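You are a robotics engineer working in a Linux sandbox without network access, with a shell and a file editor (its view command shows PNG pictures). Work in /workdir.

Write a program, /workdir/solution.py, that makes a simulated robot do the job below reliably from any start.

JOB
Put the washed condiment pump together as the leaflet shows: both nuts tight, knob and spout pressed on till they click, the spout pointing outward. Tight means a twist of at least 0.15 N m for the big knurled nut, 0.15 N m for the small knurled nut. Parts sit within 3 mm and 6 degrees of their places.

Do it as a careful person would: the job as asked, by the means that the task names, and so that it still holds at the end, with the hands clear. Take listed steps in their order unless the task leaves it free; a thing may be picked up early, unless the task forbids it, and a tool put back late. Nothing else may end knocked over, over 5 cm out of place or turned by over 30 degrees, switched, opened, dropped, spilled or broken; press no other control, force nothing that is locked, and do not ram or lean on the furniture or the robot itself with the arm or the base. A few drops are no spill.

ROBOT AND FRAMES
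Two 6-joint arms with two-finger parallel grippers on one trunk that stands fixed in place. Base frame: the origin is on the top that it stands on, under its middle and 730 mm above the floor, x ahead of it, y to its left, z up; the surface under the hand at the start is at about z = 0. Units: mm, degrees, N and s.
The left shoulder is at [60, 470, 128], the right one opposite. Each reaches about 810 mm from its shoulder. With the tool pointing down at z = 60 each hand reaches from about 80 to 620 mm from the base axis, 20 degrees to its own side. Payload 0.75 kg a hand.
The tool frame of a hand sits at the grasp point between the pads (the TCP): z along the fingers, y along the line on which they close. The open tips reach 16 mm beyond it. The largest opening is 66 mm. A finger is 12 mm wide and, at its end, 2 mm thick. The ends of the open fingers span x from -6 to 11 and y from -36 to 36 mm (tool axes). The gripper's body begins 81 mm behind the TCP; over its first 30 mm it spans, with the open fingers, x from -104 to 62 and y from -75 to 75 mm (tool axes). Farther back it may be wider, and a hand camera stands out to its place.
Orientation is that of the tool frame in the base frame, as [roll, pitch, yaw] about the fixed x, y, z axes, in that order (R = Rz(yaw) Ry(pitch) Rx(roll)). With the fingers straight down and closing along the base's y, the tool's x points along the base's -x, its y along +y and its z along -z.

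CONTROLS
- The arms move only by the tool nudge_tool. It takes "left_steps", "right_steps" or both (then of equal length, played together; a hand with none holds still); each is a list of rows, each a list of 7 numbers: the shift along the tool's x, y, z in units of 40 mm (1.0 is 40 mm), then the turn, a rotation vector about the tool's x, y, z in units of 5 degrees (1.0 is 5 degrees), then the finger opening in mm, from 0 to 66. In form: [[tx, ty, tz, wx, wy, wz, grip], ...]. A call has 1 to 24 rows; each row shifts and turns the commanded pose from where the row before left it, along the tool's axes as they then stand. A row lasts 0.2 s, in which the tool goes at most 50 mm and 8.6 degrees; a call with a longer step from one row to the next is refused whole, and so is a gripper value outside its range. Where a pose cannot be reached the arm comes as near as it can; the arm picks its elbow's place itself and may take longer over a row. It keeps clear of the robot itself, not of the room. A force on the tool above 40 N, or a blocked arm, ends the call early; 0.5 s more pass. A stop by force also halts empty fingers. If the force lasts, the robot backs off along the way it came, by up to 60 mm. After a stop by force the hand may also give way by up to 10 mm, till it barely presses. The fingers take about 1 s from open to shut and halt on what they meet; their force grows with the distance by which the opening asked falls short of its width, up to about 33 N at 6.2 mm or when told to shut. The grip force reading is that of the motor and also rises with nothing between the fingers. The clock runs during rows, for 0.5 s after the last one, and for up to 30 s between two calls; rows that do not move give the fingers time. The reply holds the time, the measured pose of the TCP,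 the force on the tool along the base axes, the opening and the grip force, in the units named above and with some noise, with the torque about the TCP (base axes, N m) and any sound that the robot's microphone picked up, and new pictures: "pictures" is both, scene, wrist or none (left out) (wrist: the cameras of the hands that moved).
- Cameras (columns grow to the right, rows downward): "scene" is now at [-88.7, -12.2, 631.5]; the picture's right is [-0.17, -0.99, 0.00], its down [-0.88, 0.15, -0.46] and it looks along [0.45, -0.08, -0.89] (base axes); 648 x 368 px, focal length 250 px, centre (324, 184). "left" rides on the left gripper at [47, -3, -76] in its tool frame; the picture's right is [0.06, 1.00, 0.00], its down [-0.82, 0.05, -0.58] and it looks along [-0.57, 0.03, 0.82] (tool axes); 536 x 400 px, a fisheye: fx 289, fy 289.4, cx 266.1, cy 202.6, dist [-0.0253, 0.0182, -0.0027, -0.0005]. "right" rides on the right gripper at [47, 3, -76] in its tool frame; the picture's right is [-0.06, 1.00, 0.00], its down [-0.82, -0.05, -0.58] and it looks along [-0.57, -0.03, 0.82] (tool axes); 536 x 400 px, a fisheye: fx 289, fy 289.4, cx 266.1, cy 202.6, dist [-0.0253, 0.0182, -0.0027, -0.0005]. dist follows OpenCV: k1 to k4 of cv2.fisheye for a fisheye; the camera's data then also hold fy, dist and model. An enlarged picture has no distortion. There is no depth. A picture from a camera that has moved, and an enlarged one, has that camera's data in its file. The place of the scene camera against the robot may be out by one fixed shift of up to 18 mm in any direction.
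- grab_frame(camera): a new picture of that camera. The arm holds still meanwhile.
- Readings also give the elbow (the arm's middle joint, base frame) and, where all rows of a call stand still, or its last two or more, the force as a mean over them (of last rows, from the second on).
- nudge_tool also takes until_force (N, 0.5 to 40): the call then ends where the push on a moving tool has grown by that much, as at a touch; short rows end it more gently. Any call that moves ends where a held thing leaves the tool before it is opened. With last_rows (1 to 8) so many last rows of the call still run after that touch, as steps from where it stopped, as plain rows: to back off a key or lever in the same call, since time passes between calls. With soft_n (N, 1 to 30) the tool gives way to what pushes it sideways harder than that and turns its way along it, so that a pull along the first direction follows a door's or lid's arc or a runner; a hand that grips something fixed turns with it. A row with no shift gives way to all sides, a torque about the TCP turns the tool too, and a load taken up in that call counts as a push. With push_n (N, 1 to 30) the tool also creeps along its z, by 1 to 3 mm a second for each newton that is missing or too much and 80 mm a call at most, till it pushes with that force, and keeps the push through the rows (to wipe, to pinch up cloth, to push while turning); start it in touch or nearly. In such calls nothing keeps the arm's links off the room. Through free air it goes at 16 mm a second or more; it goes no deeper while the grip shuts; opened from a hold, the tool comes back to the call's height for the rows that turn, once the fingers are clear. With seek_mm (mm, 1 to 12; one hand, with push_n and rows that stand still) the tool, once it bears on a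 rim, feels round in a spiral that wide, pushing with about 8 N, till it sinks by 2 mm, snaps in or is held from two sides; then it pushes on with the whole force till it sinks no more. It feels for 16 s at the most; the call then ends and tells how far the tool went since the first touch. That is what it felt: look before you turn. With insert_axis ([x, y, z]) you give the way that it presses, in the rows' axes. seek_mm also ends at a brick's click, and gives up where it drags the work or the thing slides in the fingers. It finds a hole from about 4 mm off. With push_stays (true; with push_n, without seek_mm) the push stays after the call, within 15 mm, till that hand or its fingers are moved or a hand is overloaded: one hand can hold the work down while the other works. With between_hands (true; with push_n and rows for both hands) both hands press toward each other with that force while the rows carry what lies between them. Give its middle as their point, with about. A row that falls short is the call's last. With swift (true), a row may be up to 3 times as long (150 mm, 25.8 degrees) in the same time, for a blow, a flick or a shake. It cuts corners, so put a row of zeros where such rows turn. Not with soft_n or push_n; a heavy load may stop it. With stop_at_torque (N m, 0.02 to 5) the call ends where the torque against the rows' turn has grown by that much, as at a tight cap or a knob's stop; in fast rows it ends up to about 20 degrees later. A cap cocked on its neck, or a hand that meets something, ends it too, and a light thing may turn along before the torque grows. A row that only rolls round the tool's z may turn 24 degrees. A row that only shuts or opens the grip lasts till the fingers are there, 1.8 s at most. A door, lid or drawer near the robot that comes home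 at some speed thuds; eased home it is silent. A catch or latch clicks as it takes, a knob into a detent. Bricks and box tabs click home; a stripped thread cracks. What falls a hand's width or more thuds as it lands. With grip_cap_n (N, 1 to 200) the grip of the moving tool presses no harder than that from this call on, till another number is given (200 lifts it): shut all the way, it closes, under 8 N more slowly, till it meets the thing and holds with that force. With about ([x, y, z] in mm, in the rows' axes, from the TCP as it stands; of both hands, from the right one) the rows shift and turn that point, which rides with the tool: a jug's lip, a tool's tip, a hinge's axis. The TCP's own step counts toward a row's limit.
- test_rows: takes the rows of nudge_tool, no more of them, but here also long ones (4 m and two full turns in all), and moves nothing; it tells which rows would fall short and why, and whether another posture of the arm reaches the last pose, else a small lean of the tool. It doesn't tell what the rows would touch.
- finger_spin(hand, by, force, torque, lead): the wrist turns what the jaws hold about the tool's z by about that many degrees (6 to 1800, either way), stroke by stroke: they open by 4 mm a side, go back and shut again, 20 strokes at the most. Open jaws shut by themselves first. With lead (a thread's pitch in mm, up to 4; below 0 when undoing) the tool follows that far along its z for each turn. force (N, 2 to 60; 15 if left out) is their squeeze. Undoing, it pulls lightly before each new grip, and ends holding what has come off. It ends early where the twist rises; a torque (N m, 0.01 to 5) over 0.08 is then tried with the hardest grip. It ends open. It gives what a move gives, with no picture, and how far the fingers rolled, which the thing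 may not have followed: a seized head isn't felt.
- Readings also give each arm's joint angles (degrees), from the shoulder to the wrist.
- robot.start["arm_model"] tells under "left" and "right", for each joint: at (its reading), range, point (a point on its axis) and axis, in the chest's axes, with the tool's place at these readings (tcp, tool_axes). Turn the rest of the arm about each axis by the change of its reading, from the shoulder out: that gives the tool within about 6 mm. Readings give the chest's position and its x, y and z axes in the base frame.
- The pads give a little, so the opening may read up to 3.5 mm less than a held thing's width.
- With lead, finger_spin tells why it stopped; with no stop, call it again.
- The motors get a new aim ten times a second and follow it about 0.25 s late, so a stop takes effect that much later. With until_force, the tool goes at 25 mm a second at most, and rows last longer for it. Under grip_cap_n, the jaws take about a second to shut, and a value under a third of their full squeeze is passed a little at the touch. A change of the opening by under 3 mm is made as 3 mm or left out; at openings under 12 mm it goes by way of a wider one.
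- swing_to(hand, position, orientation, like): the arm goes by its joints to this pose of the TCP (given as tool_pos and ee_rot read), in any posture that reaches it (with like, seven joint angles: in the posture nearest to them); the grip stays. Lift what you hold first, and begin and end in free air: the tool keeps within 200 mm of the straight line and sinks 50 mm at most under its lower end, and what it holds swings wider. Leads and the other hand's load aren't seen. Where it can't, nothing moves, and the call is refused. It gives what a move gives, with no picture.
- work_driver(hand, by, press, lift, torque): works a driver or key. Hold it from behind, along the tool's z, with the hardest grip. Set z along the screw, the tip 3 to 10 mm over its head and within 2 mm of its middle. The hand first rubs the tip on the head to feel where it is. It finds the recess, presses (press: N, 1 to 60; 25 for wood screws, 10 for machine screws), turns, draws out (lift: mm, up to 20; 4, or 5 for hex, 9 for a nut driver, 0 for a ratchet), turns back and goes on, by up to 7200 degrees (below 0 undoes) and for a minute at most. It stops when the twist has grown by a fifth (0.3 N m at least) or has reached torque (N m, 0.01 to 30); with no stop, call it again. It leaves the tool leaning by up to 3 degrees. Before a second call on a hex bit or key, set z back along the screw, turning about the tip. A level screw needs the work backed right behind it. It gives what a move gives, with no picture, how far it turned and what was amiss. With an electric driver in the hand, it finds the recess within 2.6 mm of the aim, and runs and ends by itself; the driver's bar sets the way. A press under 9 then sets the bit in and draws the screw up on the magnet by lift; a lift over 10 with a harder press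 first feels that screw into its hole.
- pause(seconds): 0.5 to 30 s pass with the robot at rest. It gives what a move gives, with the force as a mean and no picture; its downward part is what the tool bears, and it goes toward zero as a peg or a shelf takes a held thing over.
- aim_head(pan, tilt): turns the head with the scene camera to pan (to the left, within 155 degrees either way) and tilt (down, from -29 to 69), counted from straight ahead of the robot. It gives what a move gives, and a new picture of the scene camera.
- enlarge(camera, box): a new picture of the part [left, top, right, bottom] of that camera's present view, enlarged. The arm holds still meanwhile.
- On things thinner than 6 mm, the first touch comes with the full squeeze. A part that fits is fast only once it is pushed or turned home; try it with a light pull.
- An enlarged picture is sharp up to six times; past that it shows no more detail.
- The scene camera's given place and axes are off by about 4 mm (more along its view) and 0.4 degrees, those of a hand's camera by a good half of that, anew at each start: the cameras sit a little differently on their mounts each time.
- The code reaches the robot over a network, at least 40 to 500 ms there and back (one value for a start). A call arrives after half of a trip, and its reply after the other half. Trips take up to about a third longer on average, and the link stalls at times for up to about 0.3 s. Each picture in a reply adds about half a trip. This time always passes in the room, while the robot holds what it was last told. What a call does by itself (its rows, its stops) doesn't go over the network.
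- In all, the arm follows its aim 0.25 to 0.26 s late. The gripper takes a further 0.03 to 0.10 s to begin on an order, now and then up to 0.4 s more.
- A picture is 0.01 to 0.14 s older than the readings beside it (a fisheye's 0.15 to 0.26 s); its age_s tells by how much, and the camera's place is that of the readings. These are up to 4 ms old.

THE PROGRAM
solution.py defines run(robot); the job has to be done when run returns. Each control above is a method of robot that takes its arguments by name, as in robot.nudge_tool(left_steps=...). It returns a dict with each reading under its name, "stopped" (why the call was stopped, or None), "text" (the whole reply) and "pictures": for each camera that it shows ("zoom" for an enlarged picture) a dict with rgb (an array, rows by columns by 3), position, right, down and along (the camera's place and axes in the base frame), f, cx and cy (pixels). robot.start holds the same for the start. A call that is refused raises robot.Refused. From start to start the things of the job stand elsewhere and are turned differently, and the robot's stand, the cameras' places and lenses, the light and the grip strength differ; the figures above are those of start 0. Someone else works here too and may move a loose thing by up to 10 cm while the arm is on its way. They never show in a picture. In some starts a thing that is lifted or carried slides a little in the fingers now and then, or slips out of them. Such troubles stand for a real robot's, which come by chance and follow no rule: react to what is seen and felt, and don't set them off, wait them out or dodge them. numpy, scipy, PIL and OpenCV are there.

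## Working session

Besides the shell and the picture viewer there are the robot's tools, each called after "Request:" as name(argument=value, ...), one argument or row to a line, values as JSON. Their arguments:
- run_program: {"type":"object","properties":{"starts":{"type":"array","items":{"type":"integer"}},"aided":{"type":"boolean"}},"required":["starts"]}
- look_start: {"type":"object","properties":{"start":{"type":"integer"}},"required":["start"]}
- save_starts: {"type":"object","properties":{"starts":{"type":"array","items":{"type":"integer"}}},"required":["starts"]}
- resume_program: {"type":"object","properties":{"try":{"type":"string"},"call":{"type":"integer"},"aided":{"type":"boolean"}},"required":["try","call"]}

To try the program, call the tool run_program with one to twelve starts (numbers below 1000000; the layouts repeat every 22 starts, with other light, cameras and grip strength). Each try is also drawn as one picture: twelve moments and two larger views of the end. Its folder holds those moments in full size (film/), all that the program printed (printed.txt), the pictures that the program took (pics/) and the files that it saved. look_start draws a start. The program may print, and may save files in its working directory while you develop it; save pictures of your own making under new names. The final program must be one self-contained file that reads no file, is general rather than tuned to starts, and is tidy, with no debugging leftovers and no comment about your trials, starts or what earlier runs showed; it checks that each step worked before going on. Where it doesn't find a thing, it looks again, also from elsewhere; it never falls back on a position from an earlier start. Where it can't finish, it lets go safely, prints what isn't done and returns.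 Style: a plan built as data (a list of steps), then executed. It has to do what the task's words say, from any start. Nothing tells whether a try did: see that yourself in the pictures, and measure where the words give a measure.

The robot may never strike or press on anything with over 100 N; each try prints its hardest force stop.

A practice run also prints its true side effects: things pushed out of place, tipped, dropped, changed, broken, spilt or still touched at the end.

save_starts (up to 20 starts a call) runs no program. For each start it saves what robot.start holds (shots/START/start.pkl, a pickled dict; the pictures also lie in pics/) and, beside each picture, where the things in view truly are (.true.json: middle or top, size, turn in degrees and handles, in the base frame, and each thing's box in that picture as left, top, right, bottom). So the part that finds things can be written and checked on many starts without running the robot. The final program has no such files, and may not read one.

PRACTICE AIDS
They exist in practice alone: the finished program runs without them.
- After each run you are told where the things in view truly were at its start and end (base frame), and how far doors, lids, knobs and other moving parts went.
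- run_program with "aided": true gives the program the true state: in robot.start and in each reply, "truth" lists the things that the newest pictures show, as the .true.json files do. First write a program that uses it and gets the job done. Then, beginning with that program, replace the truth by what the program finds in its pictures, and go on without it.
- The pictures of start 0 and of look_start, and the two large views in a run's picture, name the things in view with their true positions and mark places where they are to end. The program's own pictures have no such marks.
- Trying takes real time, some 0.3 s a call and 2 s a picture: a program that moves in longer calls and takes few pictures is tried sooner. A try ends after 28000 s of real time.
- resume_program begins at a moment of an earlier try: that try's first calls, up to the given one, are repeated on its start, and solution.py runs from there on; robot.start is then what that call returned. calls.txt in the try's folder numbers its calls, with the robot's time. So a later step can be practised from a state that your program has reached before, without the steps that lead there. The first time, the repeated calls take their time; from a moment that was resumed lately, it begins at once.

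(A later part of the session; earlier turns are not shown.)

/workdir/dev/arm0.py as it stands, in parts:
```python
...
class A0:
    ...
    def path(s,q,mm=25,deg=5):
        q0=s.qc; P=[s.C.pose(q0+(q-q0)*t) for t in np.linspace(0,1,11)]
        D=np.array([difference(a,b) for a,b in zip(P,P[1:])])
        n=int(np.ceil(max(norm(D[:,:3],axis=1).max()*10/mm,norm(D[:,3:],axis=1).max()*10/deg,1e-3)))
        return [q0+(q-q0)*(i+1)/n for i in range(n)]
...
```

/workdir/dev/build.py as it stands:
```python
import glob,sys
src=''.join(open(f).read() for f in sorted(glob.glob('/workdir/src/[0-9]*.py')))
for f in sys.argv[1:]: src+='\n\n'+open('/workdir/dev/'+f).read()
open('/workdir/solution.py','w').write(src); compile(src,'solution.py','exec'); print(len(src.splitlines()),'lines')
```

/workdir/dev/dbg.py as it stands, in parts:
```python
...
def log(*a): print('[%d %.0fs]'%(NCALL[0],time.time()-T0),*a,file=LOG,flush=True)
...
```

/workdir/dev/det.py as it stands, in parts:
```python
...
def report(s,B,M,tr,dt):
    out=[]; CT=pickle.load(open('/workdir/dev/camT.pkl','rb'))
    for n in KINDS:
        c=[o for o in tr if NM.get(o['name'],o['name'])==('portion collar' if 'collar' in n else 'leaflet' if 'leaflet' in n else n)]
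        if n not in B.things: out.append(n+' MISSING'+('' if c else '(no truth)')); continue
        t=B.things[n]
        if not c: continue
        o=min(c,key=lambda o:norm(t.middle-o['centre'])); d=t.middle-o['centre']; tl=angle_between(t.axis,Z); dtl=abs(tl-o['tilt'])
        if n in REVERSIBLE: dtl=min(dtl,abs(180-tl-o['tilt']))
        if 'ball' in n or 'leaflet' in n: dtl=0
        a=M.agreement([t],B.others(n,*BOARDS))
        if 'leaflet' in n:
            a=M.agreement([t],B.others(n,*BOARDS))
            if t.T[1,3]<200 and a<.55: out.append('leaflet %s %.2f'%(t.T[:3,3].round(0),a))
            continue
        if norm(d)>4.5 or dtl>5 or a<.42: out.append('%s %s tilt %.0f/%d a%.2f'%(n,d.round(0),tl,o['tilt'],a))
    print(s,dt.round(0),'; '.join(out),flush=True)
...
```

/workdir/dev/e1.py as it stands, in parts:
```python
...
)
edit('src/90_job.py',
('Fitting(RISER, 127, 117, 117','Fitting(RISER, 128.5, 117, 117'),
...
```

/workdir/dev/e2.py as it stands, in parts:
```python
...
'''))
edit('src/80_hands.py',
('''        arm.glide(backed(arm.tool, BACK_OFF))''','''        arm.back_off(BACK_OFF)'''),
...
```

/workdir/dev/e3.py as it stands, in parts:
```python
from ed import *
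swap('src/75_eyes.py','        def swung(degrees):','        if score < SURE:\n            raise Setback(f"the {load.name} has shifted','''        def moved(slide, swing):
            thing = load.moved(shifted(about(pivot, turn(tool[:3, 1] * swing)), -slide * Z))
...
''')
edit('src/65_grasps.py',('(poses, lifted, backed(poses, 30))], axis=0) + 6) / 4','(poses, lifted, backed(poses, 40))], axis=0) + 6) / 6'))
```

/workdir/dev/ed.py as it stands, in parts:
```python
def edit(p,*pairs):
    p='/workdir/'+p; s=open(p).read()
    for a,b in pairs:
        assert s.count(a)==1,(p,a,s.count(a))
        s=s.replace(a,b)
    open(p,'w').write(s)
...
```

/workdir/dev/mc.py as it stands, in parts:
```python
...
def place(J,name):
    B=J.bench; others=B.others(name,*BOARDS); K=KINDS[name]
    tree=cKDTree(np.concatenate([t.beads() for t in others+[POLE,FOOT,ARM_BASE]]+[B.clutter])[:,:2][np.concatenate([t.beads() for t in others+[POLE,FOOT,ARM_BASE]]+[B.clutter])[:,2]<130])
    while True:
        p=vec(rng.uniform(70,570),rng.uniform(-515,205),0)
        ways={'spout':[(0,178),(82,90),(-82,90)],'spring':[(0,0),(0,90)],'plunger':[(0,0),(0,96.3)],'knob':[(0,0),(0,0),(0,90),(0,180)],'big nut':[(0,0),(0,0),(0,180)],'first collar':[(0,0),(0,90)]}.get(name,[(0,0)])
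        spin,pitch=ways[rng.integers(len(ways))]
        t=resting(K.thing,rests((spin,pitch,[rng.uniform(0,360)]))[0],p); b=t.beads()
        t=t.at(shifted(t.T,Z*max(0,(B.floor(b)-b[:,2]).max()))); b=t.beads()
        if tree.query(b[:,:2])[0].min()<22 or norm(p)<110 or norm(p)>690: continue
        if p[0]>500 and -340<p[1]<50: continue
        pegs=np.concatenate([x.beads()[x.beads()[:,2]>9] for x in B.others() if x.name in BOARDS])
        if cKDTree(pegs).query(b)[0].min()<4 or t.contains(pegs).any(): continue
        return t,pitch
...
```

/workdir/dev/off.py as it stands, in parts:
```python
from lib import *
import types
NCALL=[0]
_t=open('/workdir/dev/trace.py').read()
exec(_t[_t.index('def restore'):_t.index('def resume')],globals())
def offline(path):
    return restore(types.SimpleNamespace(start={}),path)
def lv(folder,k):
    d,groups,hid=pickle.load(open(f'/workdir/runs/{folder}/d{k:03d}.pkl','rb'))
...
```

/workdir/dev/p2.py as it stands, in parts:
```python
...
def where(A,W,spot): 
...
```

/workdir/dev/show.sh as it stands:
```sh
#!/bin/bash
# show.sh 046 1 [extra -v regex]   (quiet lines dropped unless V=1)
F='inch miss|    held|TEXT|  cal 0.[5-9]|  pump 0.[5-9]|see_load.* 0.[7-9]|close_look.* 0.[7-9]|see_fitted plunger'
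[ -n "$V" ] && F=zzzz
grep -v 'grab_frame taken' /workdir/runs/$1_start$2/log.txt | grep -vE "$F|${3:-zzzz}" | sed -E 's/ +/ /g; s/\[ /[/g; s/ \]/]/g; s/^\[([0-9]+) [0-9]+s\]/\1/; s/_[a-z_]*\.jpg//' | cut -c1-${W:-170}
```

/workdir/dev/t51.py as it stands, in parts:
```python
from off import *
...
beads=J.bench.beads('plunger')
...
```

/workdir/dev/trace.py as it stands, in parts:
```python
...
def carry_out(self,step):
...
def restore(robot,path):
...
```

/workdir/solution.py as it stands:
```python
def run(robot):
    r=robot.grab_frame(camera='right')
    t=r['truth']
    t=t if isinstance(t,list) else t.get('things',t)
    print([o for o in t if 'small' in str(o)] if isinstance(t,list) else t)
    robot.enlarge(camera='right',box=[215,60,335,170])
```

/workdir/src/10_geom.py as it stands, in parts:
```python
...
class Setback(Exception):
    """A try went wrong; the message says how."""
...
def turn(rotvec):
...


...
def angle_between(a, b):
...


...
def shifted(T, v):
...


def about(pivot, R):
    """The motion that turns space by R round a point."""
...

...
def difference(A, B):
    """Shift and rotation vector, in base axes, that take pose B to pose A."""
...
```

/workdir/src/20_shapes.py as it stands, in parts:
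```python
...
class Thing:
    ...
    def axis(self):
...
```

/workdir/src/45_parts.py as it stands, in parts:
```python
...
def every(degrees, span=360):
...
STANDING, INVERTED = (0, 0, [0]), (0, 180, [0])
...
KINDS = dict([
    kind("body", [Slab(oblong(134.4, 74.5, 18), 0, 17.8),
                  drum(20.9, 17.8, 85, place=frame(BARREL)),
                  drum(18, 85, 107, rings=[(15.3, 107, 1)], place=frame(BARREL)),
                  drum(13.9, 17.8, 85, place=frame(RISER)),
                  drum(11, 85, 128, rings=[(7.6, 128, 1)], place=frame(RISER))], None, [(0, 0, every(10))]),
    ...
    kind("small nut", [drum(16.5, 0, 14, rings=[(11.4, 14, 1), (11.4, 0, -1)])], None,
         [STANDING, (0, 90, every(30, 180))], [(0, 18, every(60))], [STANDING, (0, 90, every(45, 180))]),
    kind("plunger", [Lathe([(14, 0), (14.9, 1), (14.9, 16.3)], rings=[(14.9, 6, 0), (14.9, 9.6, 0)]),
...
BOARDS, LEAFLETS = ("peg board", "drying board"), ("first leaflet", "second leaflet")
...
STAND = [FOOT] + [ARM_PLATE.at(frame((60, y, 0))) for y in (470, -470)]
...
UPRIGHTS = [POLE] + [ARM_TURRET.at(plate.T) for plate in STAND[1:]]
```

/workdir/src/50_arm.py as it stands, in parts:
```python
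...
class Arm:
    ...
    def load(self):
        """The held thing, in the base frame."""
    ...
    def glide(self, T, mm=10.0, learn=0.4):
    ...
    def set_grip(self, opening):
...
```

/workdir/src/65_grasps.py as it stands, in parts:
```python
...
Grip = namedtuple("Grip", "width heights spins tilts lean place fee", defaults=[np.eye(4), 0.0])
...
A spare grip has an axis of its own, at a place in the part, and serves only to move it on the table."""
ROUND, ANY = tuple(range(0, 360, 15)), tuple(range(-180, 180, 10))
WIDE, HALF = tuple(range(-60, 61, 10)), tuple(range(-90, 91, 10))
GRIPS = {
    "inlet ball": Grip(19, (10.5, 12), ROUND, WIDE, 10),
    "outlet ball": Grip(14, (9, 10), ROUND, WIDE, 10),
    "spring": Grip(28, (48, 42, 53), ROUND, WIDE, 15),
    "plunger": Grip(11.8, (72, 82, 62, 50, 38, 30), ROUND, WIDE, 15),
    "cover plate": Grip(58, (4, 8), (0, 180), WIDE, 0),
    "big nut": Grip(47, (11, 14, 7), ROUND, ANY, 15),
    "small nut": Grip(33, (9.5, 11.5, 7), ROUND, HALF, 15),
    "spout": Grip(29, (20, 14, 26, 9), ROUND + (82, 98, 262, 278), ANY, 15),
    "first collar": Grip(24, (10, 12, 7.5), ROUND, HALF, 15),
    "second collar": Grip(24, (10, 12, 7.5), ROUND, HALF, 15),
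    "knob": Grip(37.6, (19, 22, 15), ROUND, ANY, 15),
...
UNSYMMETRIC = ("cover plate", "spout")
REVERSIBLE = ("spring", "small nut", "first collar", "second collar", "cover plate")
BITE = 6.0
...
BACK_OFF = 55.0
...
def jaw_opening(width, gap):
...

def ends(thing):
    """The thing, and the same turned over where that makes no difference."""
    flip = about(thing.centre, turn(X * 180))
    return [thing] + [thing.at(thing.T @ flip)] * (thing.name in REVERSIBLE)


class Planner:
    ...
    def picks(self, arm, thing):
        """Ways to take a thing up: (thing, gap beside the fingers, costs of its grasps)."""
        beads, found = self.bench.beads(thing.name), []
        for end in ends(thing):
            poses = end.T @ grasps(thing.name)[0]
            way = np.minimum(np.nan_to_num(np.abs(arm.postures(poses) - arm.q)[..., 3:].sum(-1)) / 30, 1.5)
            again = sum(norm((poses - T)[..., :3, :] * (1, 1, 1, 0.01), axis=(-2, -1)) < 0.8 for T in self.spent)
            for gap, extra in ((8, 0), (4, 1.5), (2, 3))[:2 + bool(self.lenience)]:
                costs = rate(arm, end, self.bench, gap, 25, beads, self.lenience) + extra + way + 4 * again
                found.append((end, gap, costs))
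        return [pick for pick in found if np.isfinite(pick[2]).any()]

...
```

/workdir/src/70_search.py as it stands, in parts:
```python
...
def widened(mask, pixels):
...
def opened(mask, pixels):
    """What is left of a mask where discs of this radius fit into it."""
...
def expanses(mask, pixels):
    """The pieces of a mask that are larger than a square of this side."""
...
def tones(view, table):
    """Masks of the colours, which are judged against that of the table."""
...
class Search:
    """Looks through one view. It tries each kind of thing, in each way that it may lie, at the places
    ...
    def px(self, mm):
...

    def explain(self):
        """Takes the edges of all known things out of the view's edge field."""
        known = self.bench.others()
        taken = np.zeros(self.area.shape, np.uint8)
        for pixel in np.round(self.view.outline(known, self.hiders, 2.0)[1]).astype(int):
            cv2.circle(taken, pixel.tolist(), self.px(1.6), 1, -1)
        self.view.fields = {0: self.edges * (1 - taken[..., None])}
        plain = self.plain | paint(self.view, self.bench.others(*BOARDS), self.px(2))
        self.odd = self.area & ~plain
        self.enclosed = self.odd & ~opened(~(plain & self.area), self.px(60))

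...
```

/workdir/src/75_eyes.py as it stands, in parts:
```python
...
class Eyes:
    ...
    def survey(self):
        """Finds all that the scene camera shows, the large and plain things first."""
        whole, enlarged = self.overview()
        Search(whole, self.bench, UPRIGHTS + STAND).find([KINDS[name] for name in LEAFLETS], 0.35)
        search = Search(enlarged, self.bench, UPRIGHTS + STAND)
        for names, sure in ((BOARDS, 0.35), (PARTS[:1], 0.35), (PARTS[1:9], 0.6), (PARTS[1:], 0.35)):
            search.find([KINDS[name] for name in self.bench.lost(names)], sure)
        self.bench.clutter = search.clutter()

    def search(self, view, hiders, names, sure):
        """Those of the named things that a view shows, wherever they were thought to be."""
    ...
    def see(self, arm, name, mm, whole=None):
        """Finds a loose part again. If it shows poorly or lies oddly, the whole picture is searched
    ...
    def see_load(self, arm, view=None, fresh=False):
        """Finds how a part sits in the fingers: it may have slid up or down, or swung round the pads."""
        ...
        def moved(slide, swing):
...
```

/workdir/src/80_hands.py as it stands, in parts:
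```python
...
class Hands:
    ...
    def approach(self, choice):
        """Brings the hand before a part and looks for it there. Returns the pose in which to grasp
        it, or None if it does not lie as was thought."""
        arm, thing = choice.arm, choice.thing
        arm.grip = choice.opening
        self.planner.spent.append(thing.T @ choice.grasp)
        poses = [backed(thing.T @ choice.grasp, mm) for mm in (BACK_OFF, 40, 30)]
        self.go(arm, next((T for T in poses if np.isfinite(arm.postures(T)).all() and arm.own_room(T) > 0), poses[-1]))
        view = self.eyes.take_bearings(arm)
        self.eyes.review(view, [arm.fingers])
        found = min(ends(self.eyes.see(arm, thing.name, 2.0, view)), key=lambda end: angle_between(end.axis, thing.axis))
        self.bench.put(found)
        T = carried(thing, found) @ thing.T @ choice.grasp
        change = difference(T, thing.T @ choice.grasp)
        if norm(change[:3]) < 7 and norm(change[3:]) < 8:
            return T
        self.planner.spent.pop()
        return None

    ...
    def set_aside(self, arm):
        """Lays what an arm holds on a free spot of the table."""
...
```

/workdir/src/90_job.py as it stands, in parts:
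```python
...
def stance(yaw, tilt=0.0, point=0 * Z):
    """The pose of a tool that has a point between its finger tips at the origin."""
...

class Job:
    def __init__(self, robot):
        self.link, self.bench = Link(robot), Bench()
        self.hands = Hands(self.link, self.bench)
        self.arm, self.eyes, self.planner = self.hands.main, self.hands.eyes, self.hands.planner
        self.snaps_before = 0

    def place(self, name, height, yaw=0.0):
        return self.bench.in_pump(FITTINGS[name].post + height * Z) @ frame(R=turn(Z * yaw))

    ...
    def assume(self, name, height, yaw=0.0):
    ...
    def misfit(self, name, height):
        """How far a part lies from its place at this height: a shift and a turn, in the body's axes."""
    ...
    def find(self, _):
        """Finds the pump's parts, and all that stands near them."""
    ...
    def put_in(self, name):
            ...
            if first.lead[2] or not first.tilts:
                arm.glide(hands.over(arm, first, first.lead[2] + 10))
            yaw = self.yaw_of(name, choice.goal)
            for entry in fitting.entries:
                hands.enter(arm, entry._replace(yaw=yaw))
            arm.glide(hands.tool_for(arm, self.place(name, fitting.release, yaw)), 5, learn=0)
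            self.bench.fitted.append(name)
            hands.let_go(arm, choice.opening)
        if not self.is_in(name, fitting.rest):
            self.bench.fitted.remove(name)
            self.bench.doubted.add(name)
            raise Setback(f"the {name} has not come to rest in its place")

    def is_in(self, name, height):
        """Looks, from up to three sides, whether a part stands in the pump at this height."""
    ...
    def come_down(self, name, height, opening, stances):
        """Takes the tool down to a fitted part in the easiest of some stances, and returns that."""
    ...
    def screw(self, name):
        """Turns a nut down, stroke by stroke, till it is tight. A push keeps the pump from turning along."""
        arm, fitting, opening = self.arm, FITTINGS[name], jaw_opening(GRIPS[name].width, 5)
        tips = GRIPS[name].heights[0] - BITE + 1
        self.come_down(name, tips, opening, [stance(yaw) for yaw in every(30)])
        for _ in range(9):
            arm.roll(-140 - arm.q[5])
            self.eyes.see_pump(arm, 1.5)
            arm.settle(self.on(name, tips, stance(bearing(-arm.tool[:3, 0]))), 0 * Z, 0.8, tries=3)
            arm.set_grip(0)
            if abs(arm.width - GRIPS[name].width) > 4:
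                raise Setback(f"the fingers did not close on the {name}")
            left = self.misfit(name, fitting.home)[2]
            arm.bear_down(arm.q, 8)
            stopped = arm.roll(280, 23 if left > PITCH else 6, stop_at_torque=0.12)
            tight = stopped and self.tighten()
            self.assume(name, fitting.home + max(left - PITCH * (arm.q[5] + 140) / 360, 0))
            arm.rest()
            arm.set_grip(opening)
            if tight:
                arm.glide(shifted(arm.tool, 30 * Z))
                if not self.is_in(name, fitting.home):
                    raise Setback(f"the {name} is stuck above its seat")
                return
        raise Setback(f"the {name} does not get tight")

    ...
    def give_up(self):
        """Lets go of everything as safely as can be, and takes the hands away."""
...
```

```bash
cd /workdir; export OMP_NUM_THREADS=1 OPENBLAS_NUM_THREADS=1; python - <<'E'
import sys,re; sys.path.insert(0,'/workdir/dev')
from ed import *
edit('src/65_grasps.py',
 ('ROUND, ANY = tuple(range(0, 360, 15)), tuple(range(-180, 180, 10))\nWIDE, HALF = tuple(range(-60, 61, 10)), tuple(range(-90, 91, 10))',
  'ROUND, WIDE, ANY = tuple(range(0, 360, 15)), tuple(range(-60, 61, 10)), tuple(range(-180, 180, 10))'),
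 ('(9.5, 11.5, 7), ROUND, HALF','(9.5, 11.5, 7), ROUND, ANY'),
 ('"first collar": Grip(24, (10, 12, 7.5), ROUND, HALF, 15)','"first collar": Grip(24, (10, 12, 7.5), ROUND, ANY, 15)'),
 ('"second collar": Grip(24, (10, 12, 7.5), ROUND, HALF, 15)','"second collar": Grip(24, (10, 12, 7.5), ROUND, ANY, 15)'),
 ('(48, 42, 53), ROUND, WIDE','(48, 42, 53), ROUND, ANY'),
 ('(72, 82, 62, 50, 38, 30), ROUND, WIDE','(72, 82, 62, 50, 38, 30), ROUND, ANY'),
 ('REVERSIBLE = ("spring", "small nut", "first collar", "second collar", "cover plate")',
  'REVERSIBLE = ("spring", "first collar", "second collar")\nTWO_FACED = (*REVERSIBLE, "small nut", "cover plate")'),
 ('''def ends(thing):
    """The thing, and the same turned over where that makes no difference."""
    flip = about(thing.centre, turn(X * 180))
    return [thing] + [thing.at(thing.T @ flip)] * (thing.name in REVERSIBLE)
''','''def turned_over(thing):
    return thing.at(thing.T @ about(thing.centre, turn(X * 180)))
'''),
 ('''        for end in ends(thing):
''','''        for end in [thing] + [turned_over(thing)] * int(thing.name in REVERSIBLE and abs(thing.axis[2]) < 0.5):
'''))
edit('src/80_hands.py',
 ('''        found = min(ends(self.eyes.see(arm, thing.name, 2.0, view)), key=lambda end: angle_between(end.axis, thing.axis))
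        self.bench.put(found)
''','''        found = self.eyes.see(arm, thing.name, 2.0, view)
        if thing.name in TWO_FACED and found.axis @ thing.axis < 0:
            found = turned_over(found)
            self.bench.put(found)
'''))
edit('src/45_parts.py',
 ('''[(0, 18, every(60))], [STANDING, (0, 90, every(45, 180))]),''','''[(0, 18, every(60))], [STANDING, INVERTED, (0, 90, every(45))]),'''))
edit('src/70_search.py',
 ('''    def explain(self):''','''    def heed_table(self):
        """Lets those edges count most that border on the table, and so are not printed ones."""
        table = widened(expanses(opened(self.tones["table"], 2), self.px(40)), 4)
        self.edges = self.edges * np.where(table, 1, 0.3).astype(np.float32)[..., None]

    def explain(self):'''))
edit('src/75_eyes.py',
 ('''        Search(whole, self.bench, UPRIGHTS + STAND).find([KINDS[name] for name in LEAFLETS], 0.35)
''','''        search = Search(whole, self.bench, UPRIGHTS + STAND)
        search.heed_table()
        search.find([KINDS[name] for name in LEAFLETS], 0.22)
'''))
edit('src/90_job.py',
 ('''        if not self.is_in(name, fitting.rest):
            self.bench.fitted.remove(name)
            self.bench.doubted.add(name)
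            raise Setback(f"the {name} has not come to rest in its place")
''','''        if self.is_in(name, fitting.rest):
            return
        if name == "small nut" and norm(self.misfit(name, fitting.home)[:3]) < 3:
            self.take_off(name)
            raise Setback(f"the {name} has sunk past the thread, so it is upside down")
        self.bench.fitted.remove(name)
        self.bench.doubted.add(name)
        raise Setback(f"the {name} has not come to rest in its place")

    def take_off(self, name):
        """Lifts an upside-down nut off its post and lays it aside."""
        arm = self.arm
        self.come_down(name, tips_height(name), jaw_opening(GRIPS[name].width, 5), [stance(yaw) for yaw in every(30)])
        arm.set_grip(0)
        self.bench.fitted.remove(name)
        arm.held = turned_over(self.bench.things.pop(name)).moved(inverse(arm.tool))
        arm.glide(shifted(arm.tool, BACK_OFF * Z), 6, learn=0)
        self.eyes.see_load(arm, fresh=True)
        self.hands.set_aside(arm)
'''),
 ('''        tips = GRIPS[name].heights[0] - BITE + 1
''','''        tips = tips_height(name)
'''),
 ('''class Job:
''','''def tips_height(name):
    """How high on a nut the finger tips stay when they work it on its post."""
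    return GRIPS[name].heights[0] - BITE + 1


class Job:
'''))
E
grep -n "ends(" src/* dev/trace.py; sed -i 's/REVERSIBLE/TWO_FACED/' dev/det.py; python dev/t51.py; sed -i "s/rng.uniform(70,570),rng.uniform(-515,205)/rng.uniform(70,600),rng.uniform(-540,215)/; s/'first collar':\[(0,0),(0,90)\]/'first collar':[(0,0),(0,90)],'small nut':[(0,180),(0,90)]/" dev/mc.py; (timeout 1500 python dev/mc.py 7 12 plunger spring small_nut first_collar > /tmp/mc3.txt 2>&1 &) ; sleep 420; cat /tmp/mc3.txt
```

```text
[583.45 149.56  11.5 ] [ 0.99  0.02 -0.12]
right grasps 3673 reach 0
 floor only 0 inf
 beads 0 inf
left grasps 3673 reach 311
 floor only 18 11.058697759310755
 beads 18 11.058697759310755
   (np.int64(3), np.int64(6), np.int64(12)) 11.1 [-37.  46.  62.  17.  53. 134.] 113.0 [np.float64(26.0), np.float64(27.0), np.float64(27.0)]
   (np.int64(3), np.int64(30), np.int64(0)) 11.3 [-36.  46.  60.  16.  54. -45.] 112.0 [np.float64(26.0), np.float64(27.0), np.float64(27.0)]
   (np.int64(2), np.int64(5), np.int64(12)) 12.0 [-38.  44.  69.  29.  42. 123.] 110.0 [np.float64(1.0), np.float64(21.0), np.float64(36.0)]
   (np.int64(2), np.int64(6), np.int64(12)) 12.5 [-36.  48.  57.  16.  55. 136.] 106.0 [np.float64(22.0), np.float64(27.0), np.float64(27.0)]
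   (np.int64(2), np.int64(31), np.int64(0)) 12.6 [-38.  44.  68.  29.  43. -56.] 113.0 [np.float64(26.0), np.float64(26.0), np.float64(32.0)]
   (np.int64(3), np.int64(31), np.int64(0)) 12.8 [-39.  42.  71.  30.  42. -58.] 113.0 [np.float64(21.0), np.float64(27.0), np.float64(54.0)]
27.91540264580315 [array([150., -30.,   0.]), array([150.,  60.,   0.]), array([240., -60.,   0.]), array([ 120., -120.,    0.])]
ok   051_start41 plunger [ 218. -348.   19.] 96.3 D8(w12)
ok   050_start8 spring [ 395. -507.   29.] 0 D3(w28)
ok   049_start1 small nut [317. 152.  16.] 90 D12(w33)
ok   050_start11 first collar [ 333. -353.   20.] 90 D6(w24)
ok   049_start1 plunger [150.  76.  49.] 0 D1(w12)
ok   049_start12 spring [383. -83.  29.] 0 D2(w28)
FAIL 050_start11 small nut [ 150. -208.    7.] 180 - - - - -
ok   049_start4 first collar [121. 191.  12.] 90 D11(w24)
ok   049_start4 plunger [229. 120.  57.] 0 D2(w12)
ok   050_start13 spring [518. 173.  14.] 90 l12(w28) D3(w28)
ok   051_start28 small nut [166. 127.  16.] 90 D6(w33)
ok   050_start11 first collar [ 90. 122.  12.] 90 D11(w24)
ok   050_start8 plunger [241.  27.  57.] 0 D1(w12)
ok   049_start1 spring [345.  38.  22.] 90 l14(w28) D3(w28)
FAIL 051_start41 small nut [ 262. -405.   15.] 180 - - - - -
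ok   049_start5 first collar [ 374. -283.   20.] 90 D7(w24)
ok   049_start2 plunger [346. 137.  19.] 96.3 D10(w12)
ok   051_start15 spring [ 106. -215.   29.] 0 D3(w28)
ok   050_start9 small nut [203.  69.  16.] 90 D7(w33)
ok   049_start5 first collar [404. 194.  12.] 90 l17(w24) D6(w24)
ok   050_start11 plunger [130. 150.  11.] 96.3 D9(w12)
ok   051_start15 spring [ 169. -112.   29.] 0 D3(w28)
ok   049_start5 small nut [158. -28.  16.] 90 D5(w33)
ok   050_start8 first collar [91. 65.  7.] 0 D3(w24)
ok   051_start28 plunger [  97. -284.   11.] 96.3 D8(w12)
ok   049_start3 spring [402.  62.  37.] 0 D4(w28)
ok   050_start13 small nut [ 492. -443.   16.] 90 D4(w33)
ok   051_start15 first collar [507.  67.  12.] 90 l14(w24) D2(w24)
ok   049_start2 plunger [530. 134.  11.] 96.3 l19(w12) D2(w12)
ok   049_start5 spring [141. -40.  14.] 90 D10(w28)
FAIL 051_start16 small nut [ 245. -195.    7.] 180 - - - - -
ok   049_start5 first collar [ 474. -441.   12.] 90 D14(w24)
ok   049_start2 plunger [113. 144.  11.] 96.3 l20(w12) D2(w12)
ok   049_start4 spring [121.   9.  29.] 0 D3(w28)
ok   051_start15 small nut [ 427. -260.   16.] 90 D7(w33)
ok   049_start1 first collar [467. 137.   8.] 0 l8(w24) D2(w24)
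ok   051_start28 plunger [598. 169.  11.] 96.3 l30(w12) D9(w12)
ok   051_start16 spring [472.   5.  29.] 0 D4(w28)
FAIL 049_start3 small nut [ 292. -515.   15.] 180 - - - - -
ok   050_start8 first collar [ 275. -126.   12.] 90 D6(w24)
```

```bash
cd /workdir; export OMP_NUM_THREADS=1 OPENBLAS_NUM_THREADS=1; pkill -f mc.py; tail -8 /tmp/mc3.txt; sed -i 's/(9.5, 11.5, 7), ROUND, ANY/(9.5, 11.5, 7, 4.5, 2.5), ROUND, ANY/' src/65_grasps.py; sed -i "s/'small nut':\[(0,180),(0,90)\]/'small nut':[(0,180)]/" dev/mc.py; timeout 400 python dev/mc.py 8 8 small_nut
```

```text
ok   051_start15 small nut [ 427. -260.   16.] 90 D7(w33)
ok   049_start1 first collar [467. 137.   8.] 0 l8(w24) D2(w24)
ok   051_start28 plunger [598. 169.  11.] 96.3 l30(w12) D9(w12)
ok   051_start16 spring [472.   5.  29.] 0 D4(w28)
FAIL 049_start3 small nut [ 292. -515.   15.] 180 - - - - -
ok   050_start8 first collar [ 275. -126.   12.] 90 D6(w24)
ok   051_start15 plunger [510. 154.  49.] 0 l7(w12) D1(w12)
ok   051_start16 spring [448.  83.  37.] 0 D6(w28)
ok   051_start15 small nut [ 268. -459.   15.] 180 r26(w33) D4(w33)
ok   049_start5 small nut [206. -94.   7.] 180 r24(w33) D4(w33)
ok   049_start12 small nut [ 221. -527.    7.] 180 r30(w33) D11(w33)
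ok   050_start13 small nut [ 279. -243.    7.] 180 r24(w33) D4(w33)
ok   049_start12 small nut [ 392. -372.   15.] 180 r29(w33) D11(w33)
ok   050_start8 small nut [ 245. -467.   15.] 180 r20(w33) D4(w33)
ok   051_start41 small nut [451. 115.  15.] 180 l22(w33) D4(w33)
ok   050_start8 small nut [ 133. -257.    7.] 180 r24(w33) D4(w33)
```

```bash
cd /workdir; cat > dev/p11.py <<'E'
def run(robot):
    J=restore(robot,'053_start14/state_r198.pkl')
    J.bench.fitted.append('small nut'); J.assume('small nut',99)
    J.bench.things['first leaflet'],J.bench.things['second leaflet']=[KINDS[t[0]].thing.at(t[1]) for t in pickle.load(open('/workdir/runs/051_start14/state_1.pkl','rb'))['things'] if 'leaflet' in t[0]]
    for step in PLAN[5:]:
        try: J.carry_out(step)
        except Impasse as e: log('IMPASSE',e); J.give_up(); return
E
python dev/build.py dbg.py trace.py p11.py
```

```text
2642 lines
```

Request:
resume_program(
  try="053_start14",
  call=198,
  aided=true,
)

```text
start 14: the program ran to its end; ended at 1229 s after 465 calls; force stops 0; side effects: none; picture: runs/056_start14/film.png
truly, at the start (base frame, mm): pump body middle [352.0, -171.0, 64.0], turned -74.0 degrees; inlet ball middle [109.0, -83.0, 10.0], turned -116.0 degrees; outlet ball middle [439.0, -102.0, 7.0], turned 166.0 degrees; spring middle [483.0, -42.0, 14.0], turned 90.0 degrees; plunger middle [489.0, 135.0, 49.0], turned 158.0 degrees; cover plate middle [425.0, -376.0, 24.0], turned -91.0 degrees; portion collar middle [222.0, -230.0, 8.0], turned 27.0 degrees; portion collar middle [196.0, -114.0, 8.0], turned -66.0 degrees; big knurled nut middle [450.0, -175.0, 11.0], turned 77.0 degrees; small knurled nut middle [200.0, -398.0, 7.0], turned -147.0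 degrees; plunger knob middle [240.0, -498.0, 13.0], turned 178.0 degrees; pump spout middle [321.0, -29.0, 21.0], turned 117.0 degrees; divider middle [334.0, 380.0, 36.0], turned -90.0 degrees; dispenser lid middle [439.0, 540.0, 18.0], turned -90.0 degrees; divider middle [334.0, 347.0, 36.0], turned -90.0 degrees; label dispenser middle [304.0, 540.0, 35.0], turned -90.0 degrees
truly, at the end (base frame, mm): pump body middle [351.0, -172.0, 64.0], turned -75.0 degrees; outlet ball middle [360.0, -208.0, 124.0], turned 151.0 degrees; plunger middle [342.0, -140.0, 125.0], turned 53.0 degrees; cover plate middle [351.0, -172.0, 89.0], turned -75.0 degrees; portion collar middle [342.0, -140.0, 136.0], turned -168.0 degrees; portion collar middle [342.0, -140.0, 121.0], turned 51.0 degrees; big knurled nut middle [342.0, -141.0, 103.0], turned -67.0 degrees; small knurled nut middle [360.0, -208.0, 100.0], turned 47.0 degrees; plunger knob middle [342.0, -140.0, 177.0], turned -18.0 degrees; pump spout middle [367.0, -234.0, 135.0], turned -76.0 degrees; divider middle [334.0, 380.0, 36.0], turned -90.0 degrees; label dispenser middle [304.0, 540.0, 35.0], turned -90.0 degrees; divider middle [334.0, 347.0, 36.0], turned -90.0 degrees; dispenser lid middle [439.0, 540.0, 18.0], turned -90.0 degrees; divider middle [334.0, 314.0, 36.0], turned -90.0 degrees; drying board middle [351.0, -374.0, 10.0], turned -91.0 degrees
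put the small nut on the riser: the small nut has sunk past the thread, so it is upside down
put the small nut on the riser: the right arm was stopped in row 7 (right hand): the held thing left the tool; the commanded pose is now the measured one
put the small nut on the riser: the small nut has sunk past the thread, so it is upside down
```

```bash
cd /workdir; W=200 dev/show.sh 056 14 'glide miss|^\[[0-9]+ [0-9]+s\] go|roll|bear|grip' | head -120
```

```text
198 STEP 5 put the small nut on the riser robot 344 s cpu 0 MB 84
199 see_fitted small nut 0.81 True [0.17 0.3 -4.95 -0.63 0.08 -0.] d002
199 MISFIT small nut [-0.22 0.23 -4.95 -0.25 -0.58 -0.] body [351.97 -169.97] -73.9
201 see_fitted small nut 0.82 True [-0.14 -0.27 -5.53 -0.19 0.28 0.] d004
201 MISFIT small nut [0.23 -0.2 -5.53 -0.32 -0.1 0.] body [351.3 -169.83] -73.9
204 see_fitted small nut 0.81 True [0.3 -0.1 -6.04 -0.15 0.35 -0.] d006
204 MISFIT small nut [0.18 0.23 -6.04 -0.38 -0.05 -0.] body [351.16 -169.89] -74.0
204 MISFIT small nut [0.18 0.23 -0.04 -0.38 -0.05 -0.] body [351.16 -169.89] -74.0
217 SET ASIDE
217 PRINT put the small nut on the riser: the small nut has sunk past the thread, so it is upside down
218 WITHDRAWN right None
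218 PLAN small nut relay right cost 22.8 open 49 tilt -130.0 [60. 43. 77. 44. 91. -136.] [105. 10. 131. -43. 60. -47.] [150. -30. 8.] [113. -180. 17.]
222 FIND ['small nut'] 0.3 0s -> small nut [149. -30. 7.] tilt 0 a0.66 d010
234 STOPPED nudge_tool stopped in row 7 (right hand): the held thing left the tool; the commanded pose is now the measured one
234 SETBACK in move the right arm was stopped in row 7 (right hand): the held thing left the tool; the commanded pose is now the measured one
234 PRINT put the small nut on the riser: the right arm was stopped in row 7 (right hand): the held thing left the tool; the commanded pose is now the measured one
235 WITHDRAWN right None
236 SWING right [1.28 -3.33 -6.8 -1.32 -0.44 -0.06] [-0.22 -0.11 -0.01]
238 FIND ['small nut'] 0.5 0s -> small nut [158. -171. 7.] tilt 0 a0.86 d014
238 PLAN small nut direct right cost 2.2 open 49 tilt -0.0 [71. 6. 126. 3. 48. -7.] [40. 11. 96. 2. 73. 6.] [158. -171. 7.] [362. -205. 101.]
244 close_look small nut 0.69 [-0.09 -0.03 -0.04 0.13 0.03 0.01] d016
252 OFFSET [17.77 10.82 20.01] lean 0.2
254 OFFSET [-1.06 -0.54 8.18] lean 8.1
257 OFFSET [-0.9 -0.44 -3.73] lean 0.2
261 see_fitted small nut 0.83 True [-0.16 -0.46 -4.34 0.36 -0.01 0.] d025
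261 MISFIT small nut [0.41 -0.3 -4.34 0.11 0.34 0.] body [351.66 -169.74] -73.8
263 see_fitted small nut 0.81 True [0.03 -0.33 -6.22 0.39 0.31 -0.] d027
263 MISFIT small nut [0.33 -0.07 -6.22 -0.19 0.46 -0.] body [351.04 -169.44] -73.9
266 see_fitted small nut 0.79 True [-0.03 0.14 -4.91 -0.48 -0. -0.] d029
266 MISFIT small nut [-0.12 -0.01 -4.91 -0.13 -0.46 -0.] body [351.79 -169.84] -73.8
266 MISFIT small nut [-0.12 -0.01 1.09 -0.13 -0.46 -0.] body [351.79 -169.84] -73.8
280 SET ASIDE
280 PRINT put the small nut on the riser: the small nut has sunk past the thread, so it is upside down
281 WITHDRAWN right None
281 PLAN small nut relay right cost 23.3 open 49 tilt 140.0 [63. 19. 118. 65. 38. 68.] [109. 15. 130. -49. 67. 142.] [150. -31. 8.] [113. -180. 16.]
285 FIND ['small nut'] 0.3 1s -> small nut [151. -30. 7.] tilt 0 a0.81 d033
302 see_load small nut 0.69 [0.01 -0. -0.11 0. -0.33 -0.62] d037
306 PLAN small nut direct right cost 5.4 open 49 tilt 60.0 [58. 11. 124. 32. 64. 36.] [20. 35. 79. 46. 108. -137.] [120. -180. 16.] [362. -206. 101.]
309 cal 0.48 198 [-0.05 0.11 0.17 -0.01 0.02 0.15] d038
309 FIND ['small nut'] 0.5 0s -> small nut [119. -164. 17.] tilt 91 a0.55 d039
310 FIND ['small nut'] 0.3 0s -> small nut [119. -164. 17.] tilt 91 a0.55 d041
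311 PLAN small nut direct right cost 4.6 open 49 tilt 60.0 [61. 15. 118. 30. 67. 38.] [20. 35. 79. 46. 108. -137.] [119. -164. 17.] [362. -206. 101.]
314 FIND ['small nut'] 0.3 0s -> small nut [119. -164. 17.] tilt 89 a0.53 d044
327 OFFSET [-19.69 9.21 16.97] lean 1.4
329 OFFSET [2.05 -1.87 7.68] lean 8.4
332 OFFSET [1.52 -0.57 -7.69] lean 0.6
336 see_fitted small nut 0.66 True [-0.04 -0.12 0.08 0.05 0.2 -0.] d055
336 MISFIT small nut [0.1 -0.07 0.08 -0.18 0.1 -0.] body [351.29 -170.05] -73.9
336 STEP 6 tighten the small nut robot 648 s cpu 89 MB 218
345 MISFIT small nut [-0. -0. 6. 0. 0. -0.] body [350.16 -170.15] -72.8
352 MISFIT small nut [0. -0. 4.45 0. 0. -0.] body [349.51 -170.96] -72.4
359 MISFIT small nut [-0. 0. 2.89 -0. -0. -0.] body [349.41 -170.93] -73.2
367 MISFIT small nut [0. 0. 1.34 0. -0. -0.] body [349.24 -171.08] -73.4
370 STOPPED nudge_tool stopped in row 21 (right hand): the torque grew by the amount asked; the commanded pose is now the measured one
378 see_fitted small nut 0.84 True [-0.1 0. 0.15 -0.04 0.32 -0.] d062
378 MISFIT small nut [-0.03 -0.1 0.15 -0.32 0.04 -0.] body [349.96 -172.02] -74.4
378 STEP 7 put the big nut on the barrel robot 720 s cpu 93 MB 218
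378 PLAN big nut direct right cost 1.7 open 63 tilt 10.0 [33. 38. 73. 10. 76. -137.] [50. 11. 97. -1. 63. 18.] [450. -175. 11.] [341. -140. 100.]
379 SWING right [-1.39 -1.21 -8.19 -0.9 0.87 0.14] [-0.1 -0.11 0.01]
392 see_load big nut 0.64 [0.08 0.19 0.46 0.57 -0.17 -0.] d065
396 OFFSET [23.42 13.11 40.73] lean 0.9
399 OFFSET [-0.38 -0.78 8.94] lean 0.3
402 OFFSET [-1.04 -0.47 -5.07] lean 0.2
404 OFFSET [-0.07 1.41 8.89] lean 0.1
408 OFFSET [-0.46 -0.16 -4.12] lean 0.3
412 see_fitted big nut 0.79 True [-0.05 -0.02 0.28 -0.1 0.03 0.] d080
412 MISFIT big nut [0. -0.05 0.28 -0.06 -0.09 -0.] body [350.83 -171.39] -75.1
412 STEP 8 tighten the big nut robot 785 s cpu 103 MB 218
420 MISFIT big nut [-0. 0. 6. 0. 0. -0.] body [350.63 -171.69] -74.4
428 MISFIT big nut [0. -0. 4.44 0. -0. -0.] body [351.1 -171.36] -72.5
435 MISFIT big nut [0. 0. 2.89 -0. 0. 0.] body [350.95 -171.53] -73.2
444 MISFIT big nut [0. -0. 1.34 0. -0. 0.] body [351.29 -171.4] -73.8
447 STOPPED nudge_tool stopped in row 21 (right hand): the torque grew by the amount asked; the commanded pose is now the measured one
459 see_fitted big nut 0.76 True [-0.05 -0.02 0.13 -0.4 0.15 0.] d087
459 MISFIT big nut [0.01 -0.05 0.13 -0.25 -0.35 -0.] body [350.41 -172.14] -75.0
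459 STEP 9 put the outlet ball into the riser robot 859 s cpu 107 MB 218
459 PLAN outlet ball direct right cost 3.8 open 30 tilt -0.0 [43. 41. 67. 3. 72. 55.] [40. 9. 94. 3. 77. 67.] [438. -102. 7.] [360. -208. 128.]
460 SWING right [-1.28 -1.44 -9.53 -1.12 0.85 0.09] [0.08 -0.02 0.3]
474 OFFSET [11.17 -5.57 21.7] lean 0.4
476 OFFSET [1.26 -0.98 12.74] lean 0.7
482 STEP 10 put the spout on the riser robot 895 s cpu 112 MB 218
482 PLAN spout relay right cost 25.3 open 52 tilt -171.0 [66. 39. 73. -24. 76. -43.] [87. -1. 140. -20. 62. -36.] [322. -30. 16.] [125. -302. 14.]
489 close_look spout 0.68 [0.1 0.06 -0.15 -0.57 -0.7 -0.1] d097
494 LOAD MOVED spout [-2.23 0.67 1.78 -0.76 3.6 -2.45]
508 PLAN spout direct right cost 10.5 open 45 tilt 60.0 [54. 5. 134. 14. 70. -3.] [nan nan nan nan nan nan] [120. -269. 11.] [360. -207. 118.]
525 OFFSET [-15.4 14.01 15.46] lean 0.8
527 see_load spout 0.65 [0.03 -0.21 -0.1 -0.68 -0.37 0.03] d106
527 OFFSET [2.14 -2.87 7.12] lean 7.1
530 OFFSET [-0.02 0.08 -6.25] lean 1.8
534 see_fitted spout 0.77 True [-0.17 -0.22 -0.08 0.27 0.97 0.43] d110
534 MISFIT spout [0.17 -0.22 -0.08 -1.07 -0.18 -79.57] body [350.06 -171.27] -75.2
534 STEP 11 point the spout outward robot 1014 s cpu 173 MB 218
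536 see_fitted spout 0.82 True [-0.19 -0.05 0.75 0.21 0.65 -0.61] d112
536 MISFIT spout [0. -0.2 0.75 -0.74 -0.09 -80.18] body [350.54 -171.88] -75.1
548 see_fitted spout 0.77 True [0.1 0.02 -0.22 -0.02 0.1 -0.94] d115
548 MISFIT spout [0. 0.1 -0.22 -0.11 0.01 -0.94] body [349.74 -171.58] -75.0
548 STEP 12 press the spout on robot 1044 s cpu 175 MB 218
565 see_fitted spout 0.76 True [0.08 -0.29 0.93 0.39 0.52 -0.82] d118
565 MISFIT spout [0.3 -0. 0.93 -0.4 0.51 -0.82] body [349.74 -171.77] -74.9
565 MISFIT spout [0. 0. 0. 0. -0. -0.82] body [349.74 -171.77] -74.9
565 STEP 13 put the first collar on the rod robot 1063 s cpu 177 MB 218
565 PLAN first collar direct right cost 2.0 open 40 tilt -0.0 [69. 16. 111. 3. 53. -85.] [48. 15. 87. 2. 78. 120.] [196. -113. 8.] [341. -140. 116.]
576 see_load first collar 0.66 [-0.07 -0.19 0.15 0.1 0.01 0.] d121
580 OFFSET [2.8 -16.32 20.77] lean 0.7
582 OFFSET [0.92 0.01 7.84] lean 0.3
586 OFFSET [-0.08 -1.32 -7.45] lean 0.4
590 see_fitted first collar 0.92 True [0.22 0.09 0.23 -0.03 -0.45 -0.] d132
590 MISFIT first collar [-0.03 0.24 0.23 0.43 -0.15 0.] body [350.14 -171.97] -75.1
590 STEP 14 put the second collar on the rod robot 1112 s cpu 185 MB 218
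590 PLAN second collar direct right cost 2.3 open 40 tilt -0.0 [55. 2. 131. 3. 47. -68.] [48. 15. 84. 3. 81. 120.] [221. -229. 8.] [342. -140. 131.]
602 see_load second collar 0.68 [-0.14 -0.16 -0.02 -0.21 -0.13 -0.] d135
606 OFFSET [3.43 -17.04 18.97] lean 0.4
608 OFFSET [0.43 -0.25 7.26] lean 0.8
612 OFFSET [-0.71 -0.2 -3.36] lean 0.1
616 see_fitted second collar 0.87 True [0.02 0.29 -1.53 -0.16 -0.38 0.] d146
616 MISFIT second collar [-0.27 0.09 -1.53 0.33 -0.25 -0.] body [350.12 -172.26] -75.1
616 STEP 15 put the knob on the rod robot 1164 s cpu 193 MB 218
616 PLAN knob direct right cost 1.8 open 53 tilt 10.0 [-2. -13. 147. -7. 54. 136.] [50. 8. 86. -1. 76. 18.] [239. -497. 13.] [342. -140. 165.]
639 OFFSET [20.13 10.31 16.23] lean 1.5
641 OFFSET [2.15 0.07 6.35] lean 0.7
```

```bash
cd /workdir; sed -i '/^TRIES=5$/d' dev/trace.py; python dev/build.py dbg.py trace.py; du -sh runs; df -h /workdir | tail -1
```

```text
2632 lines
8.0G	runs
/dev/vda        252G  9.5G   72G  12% /
```

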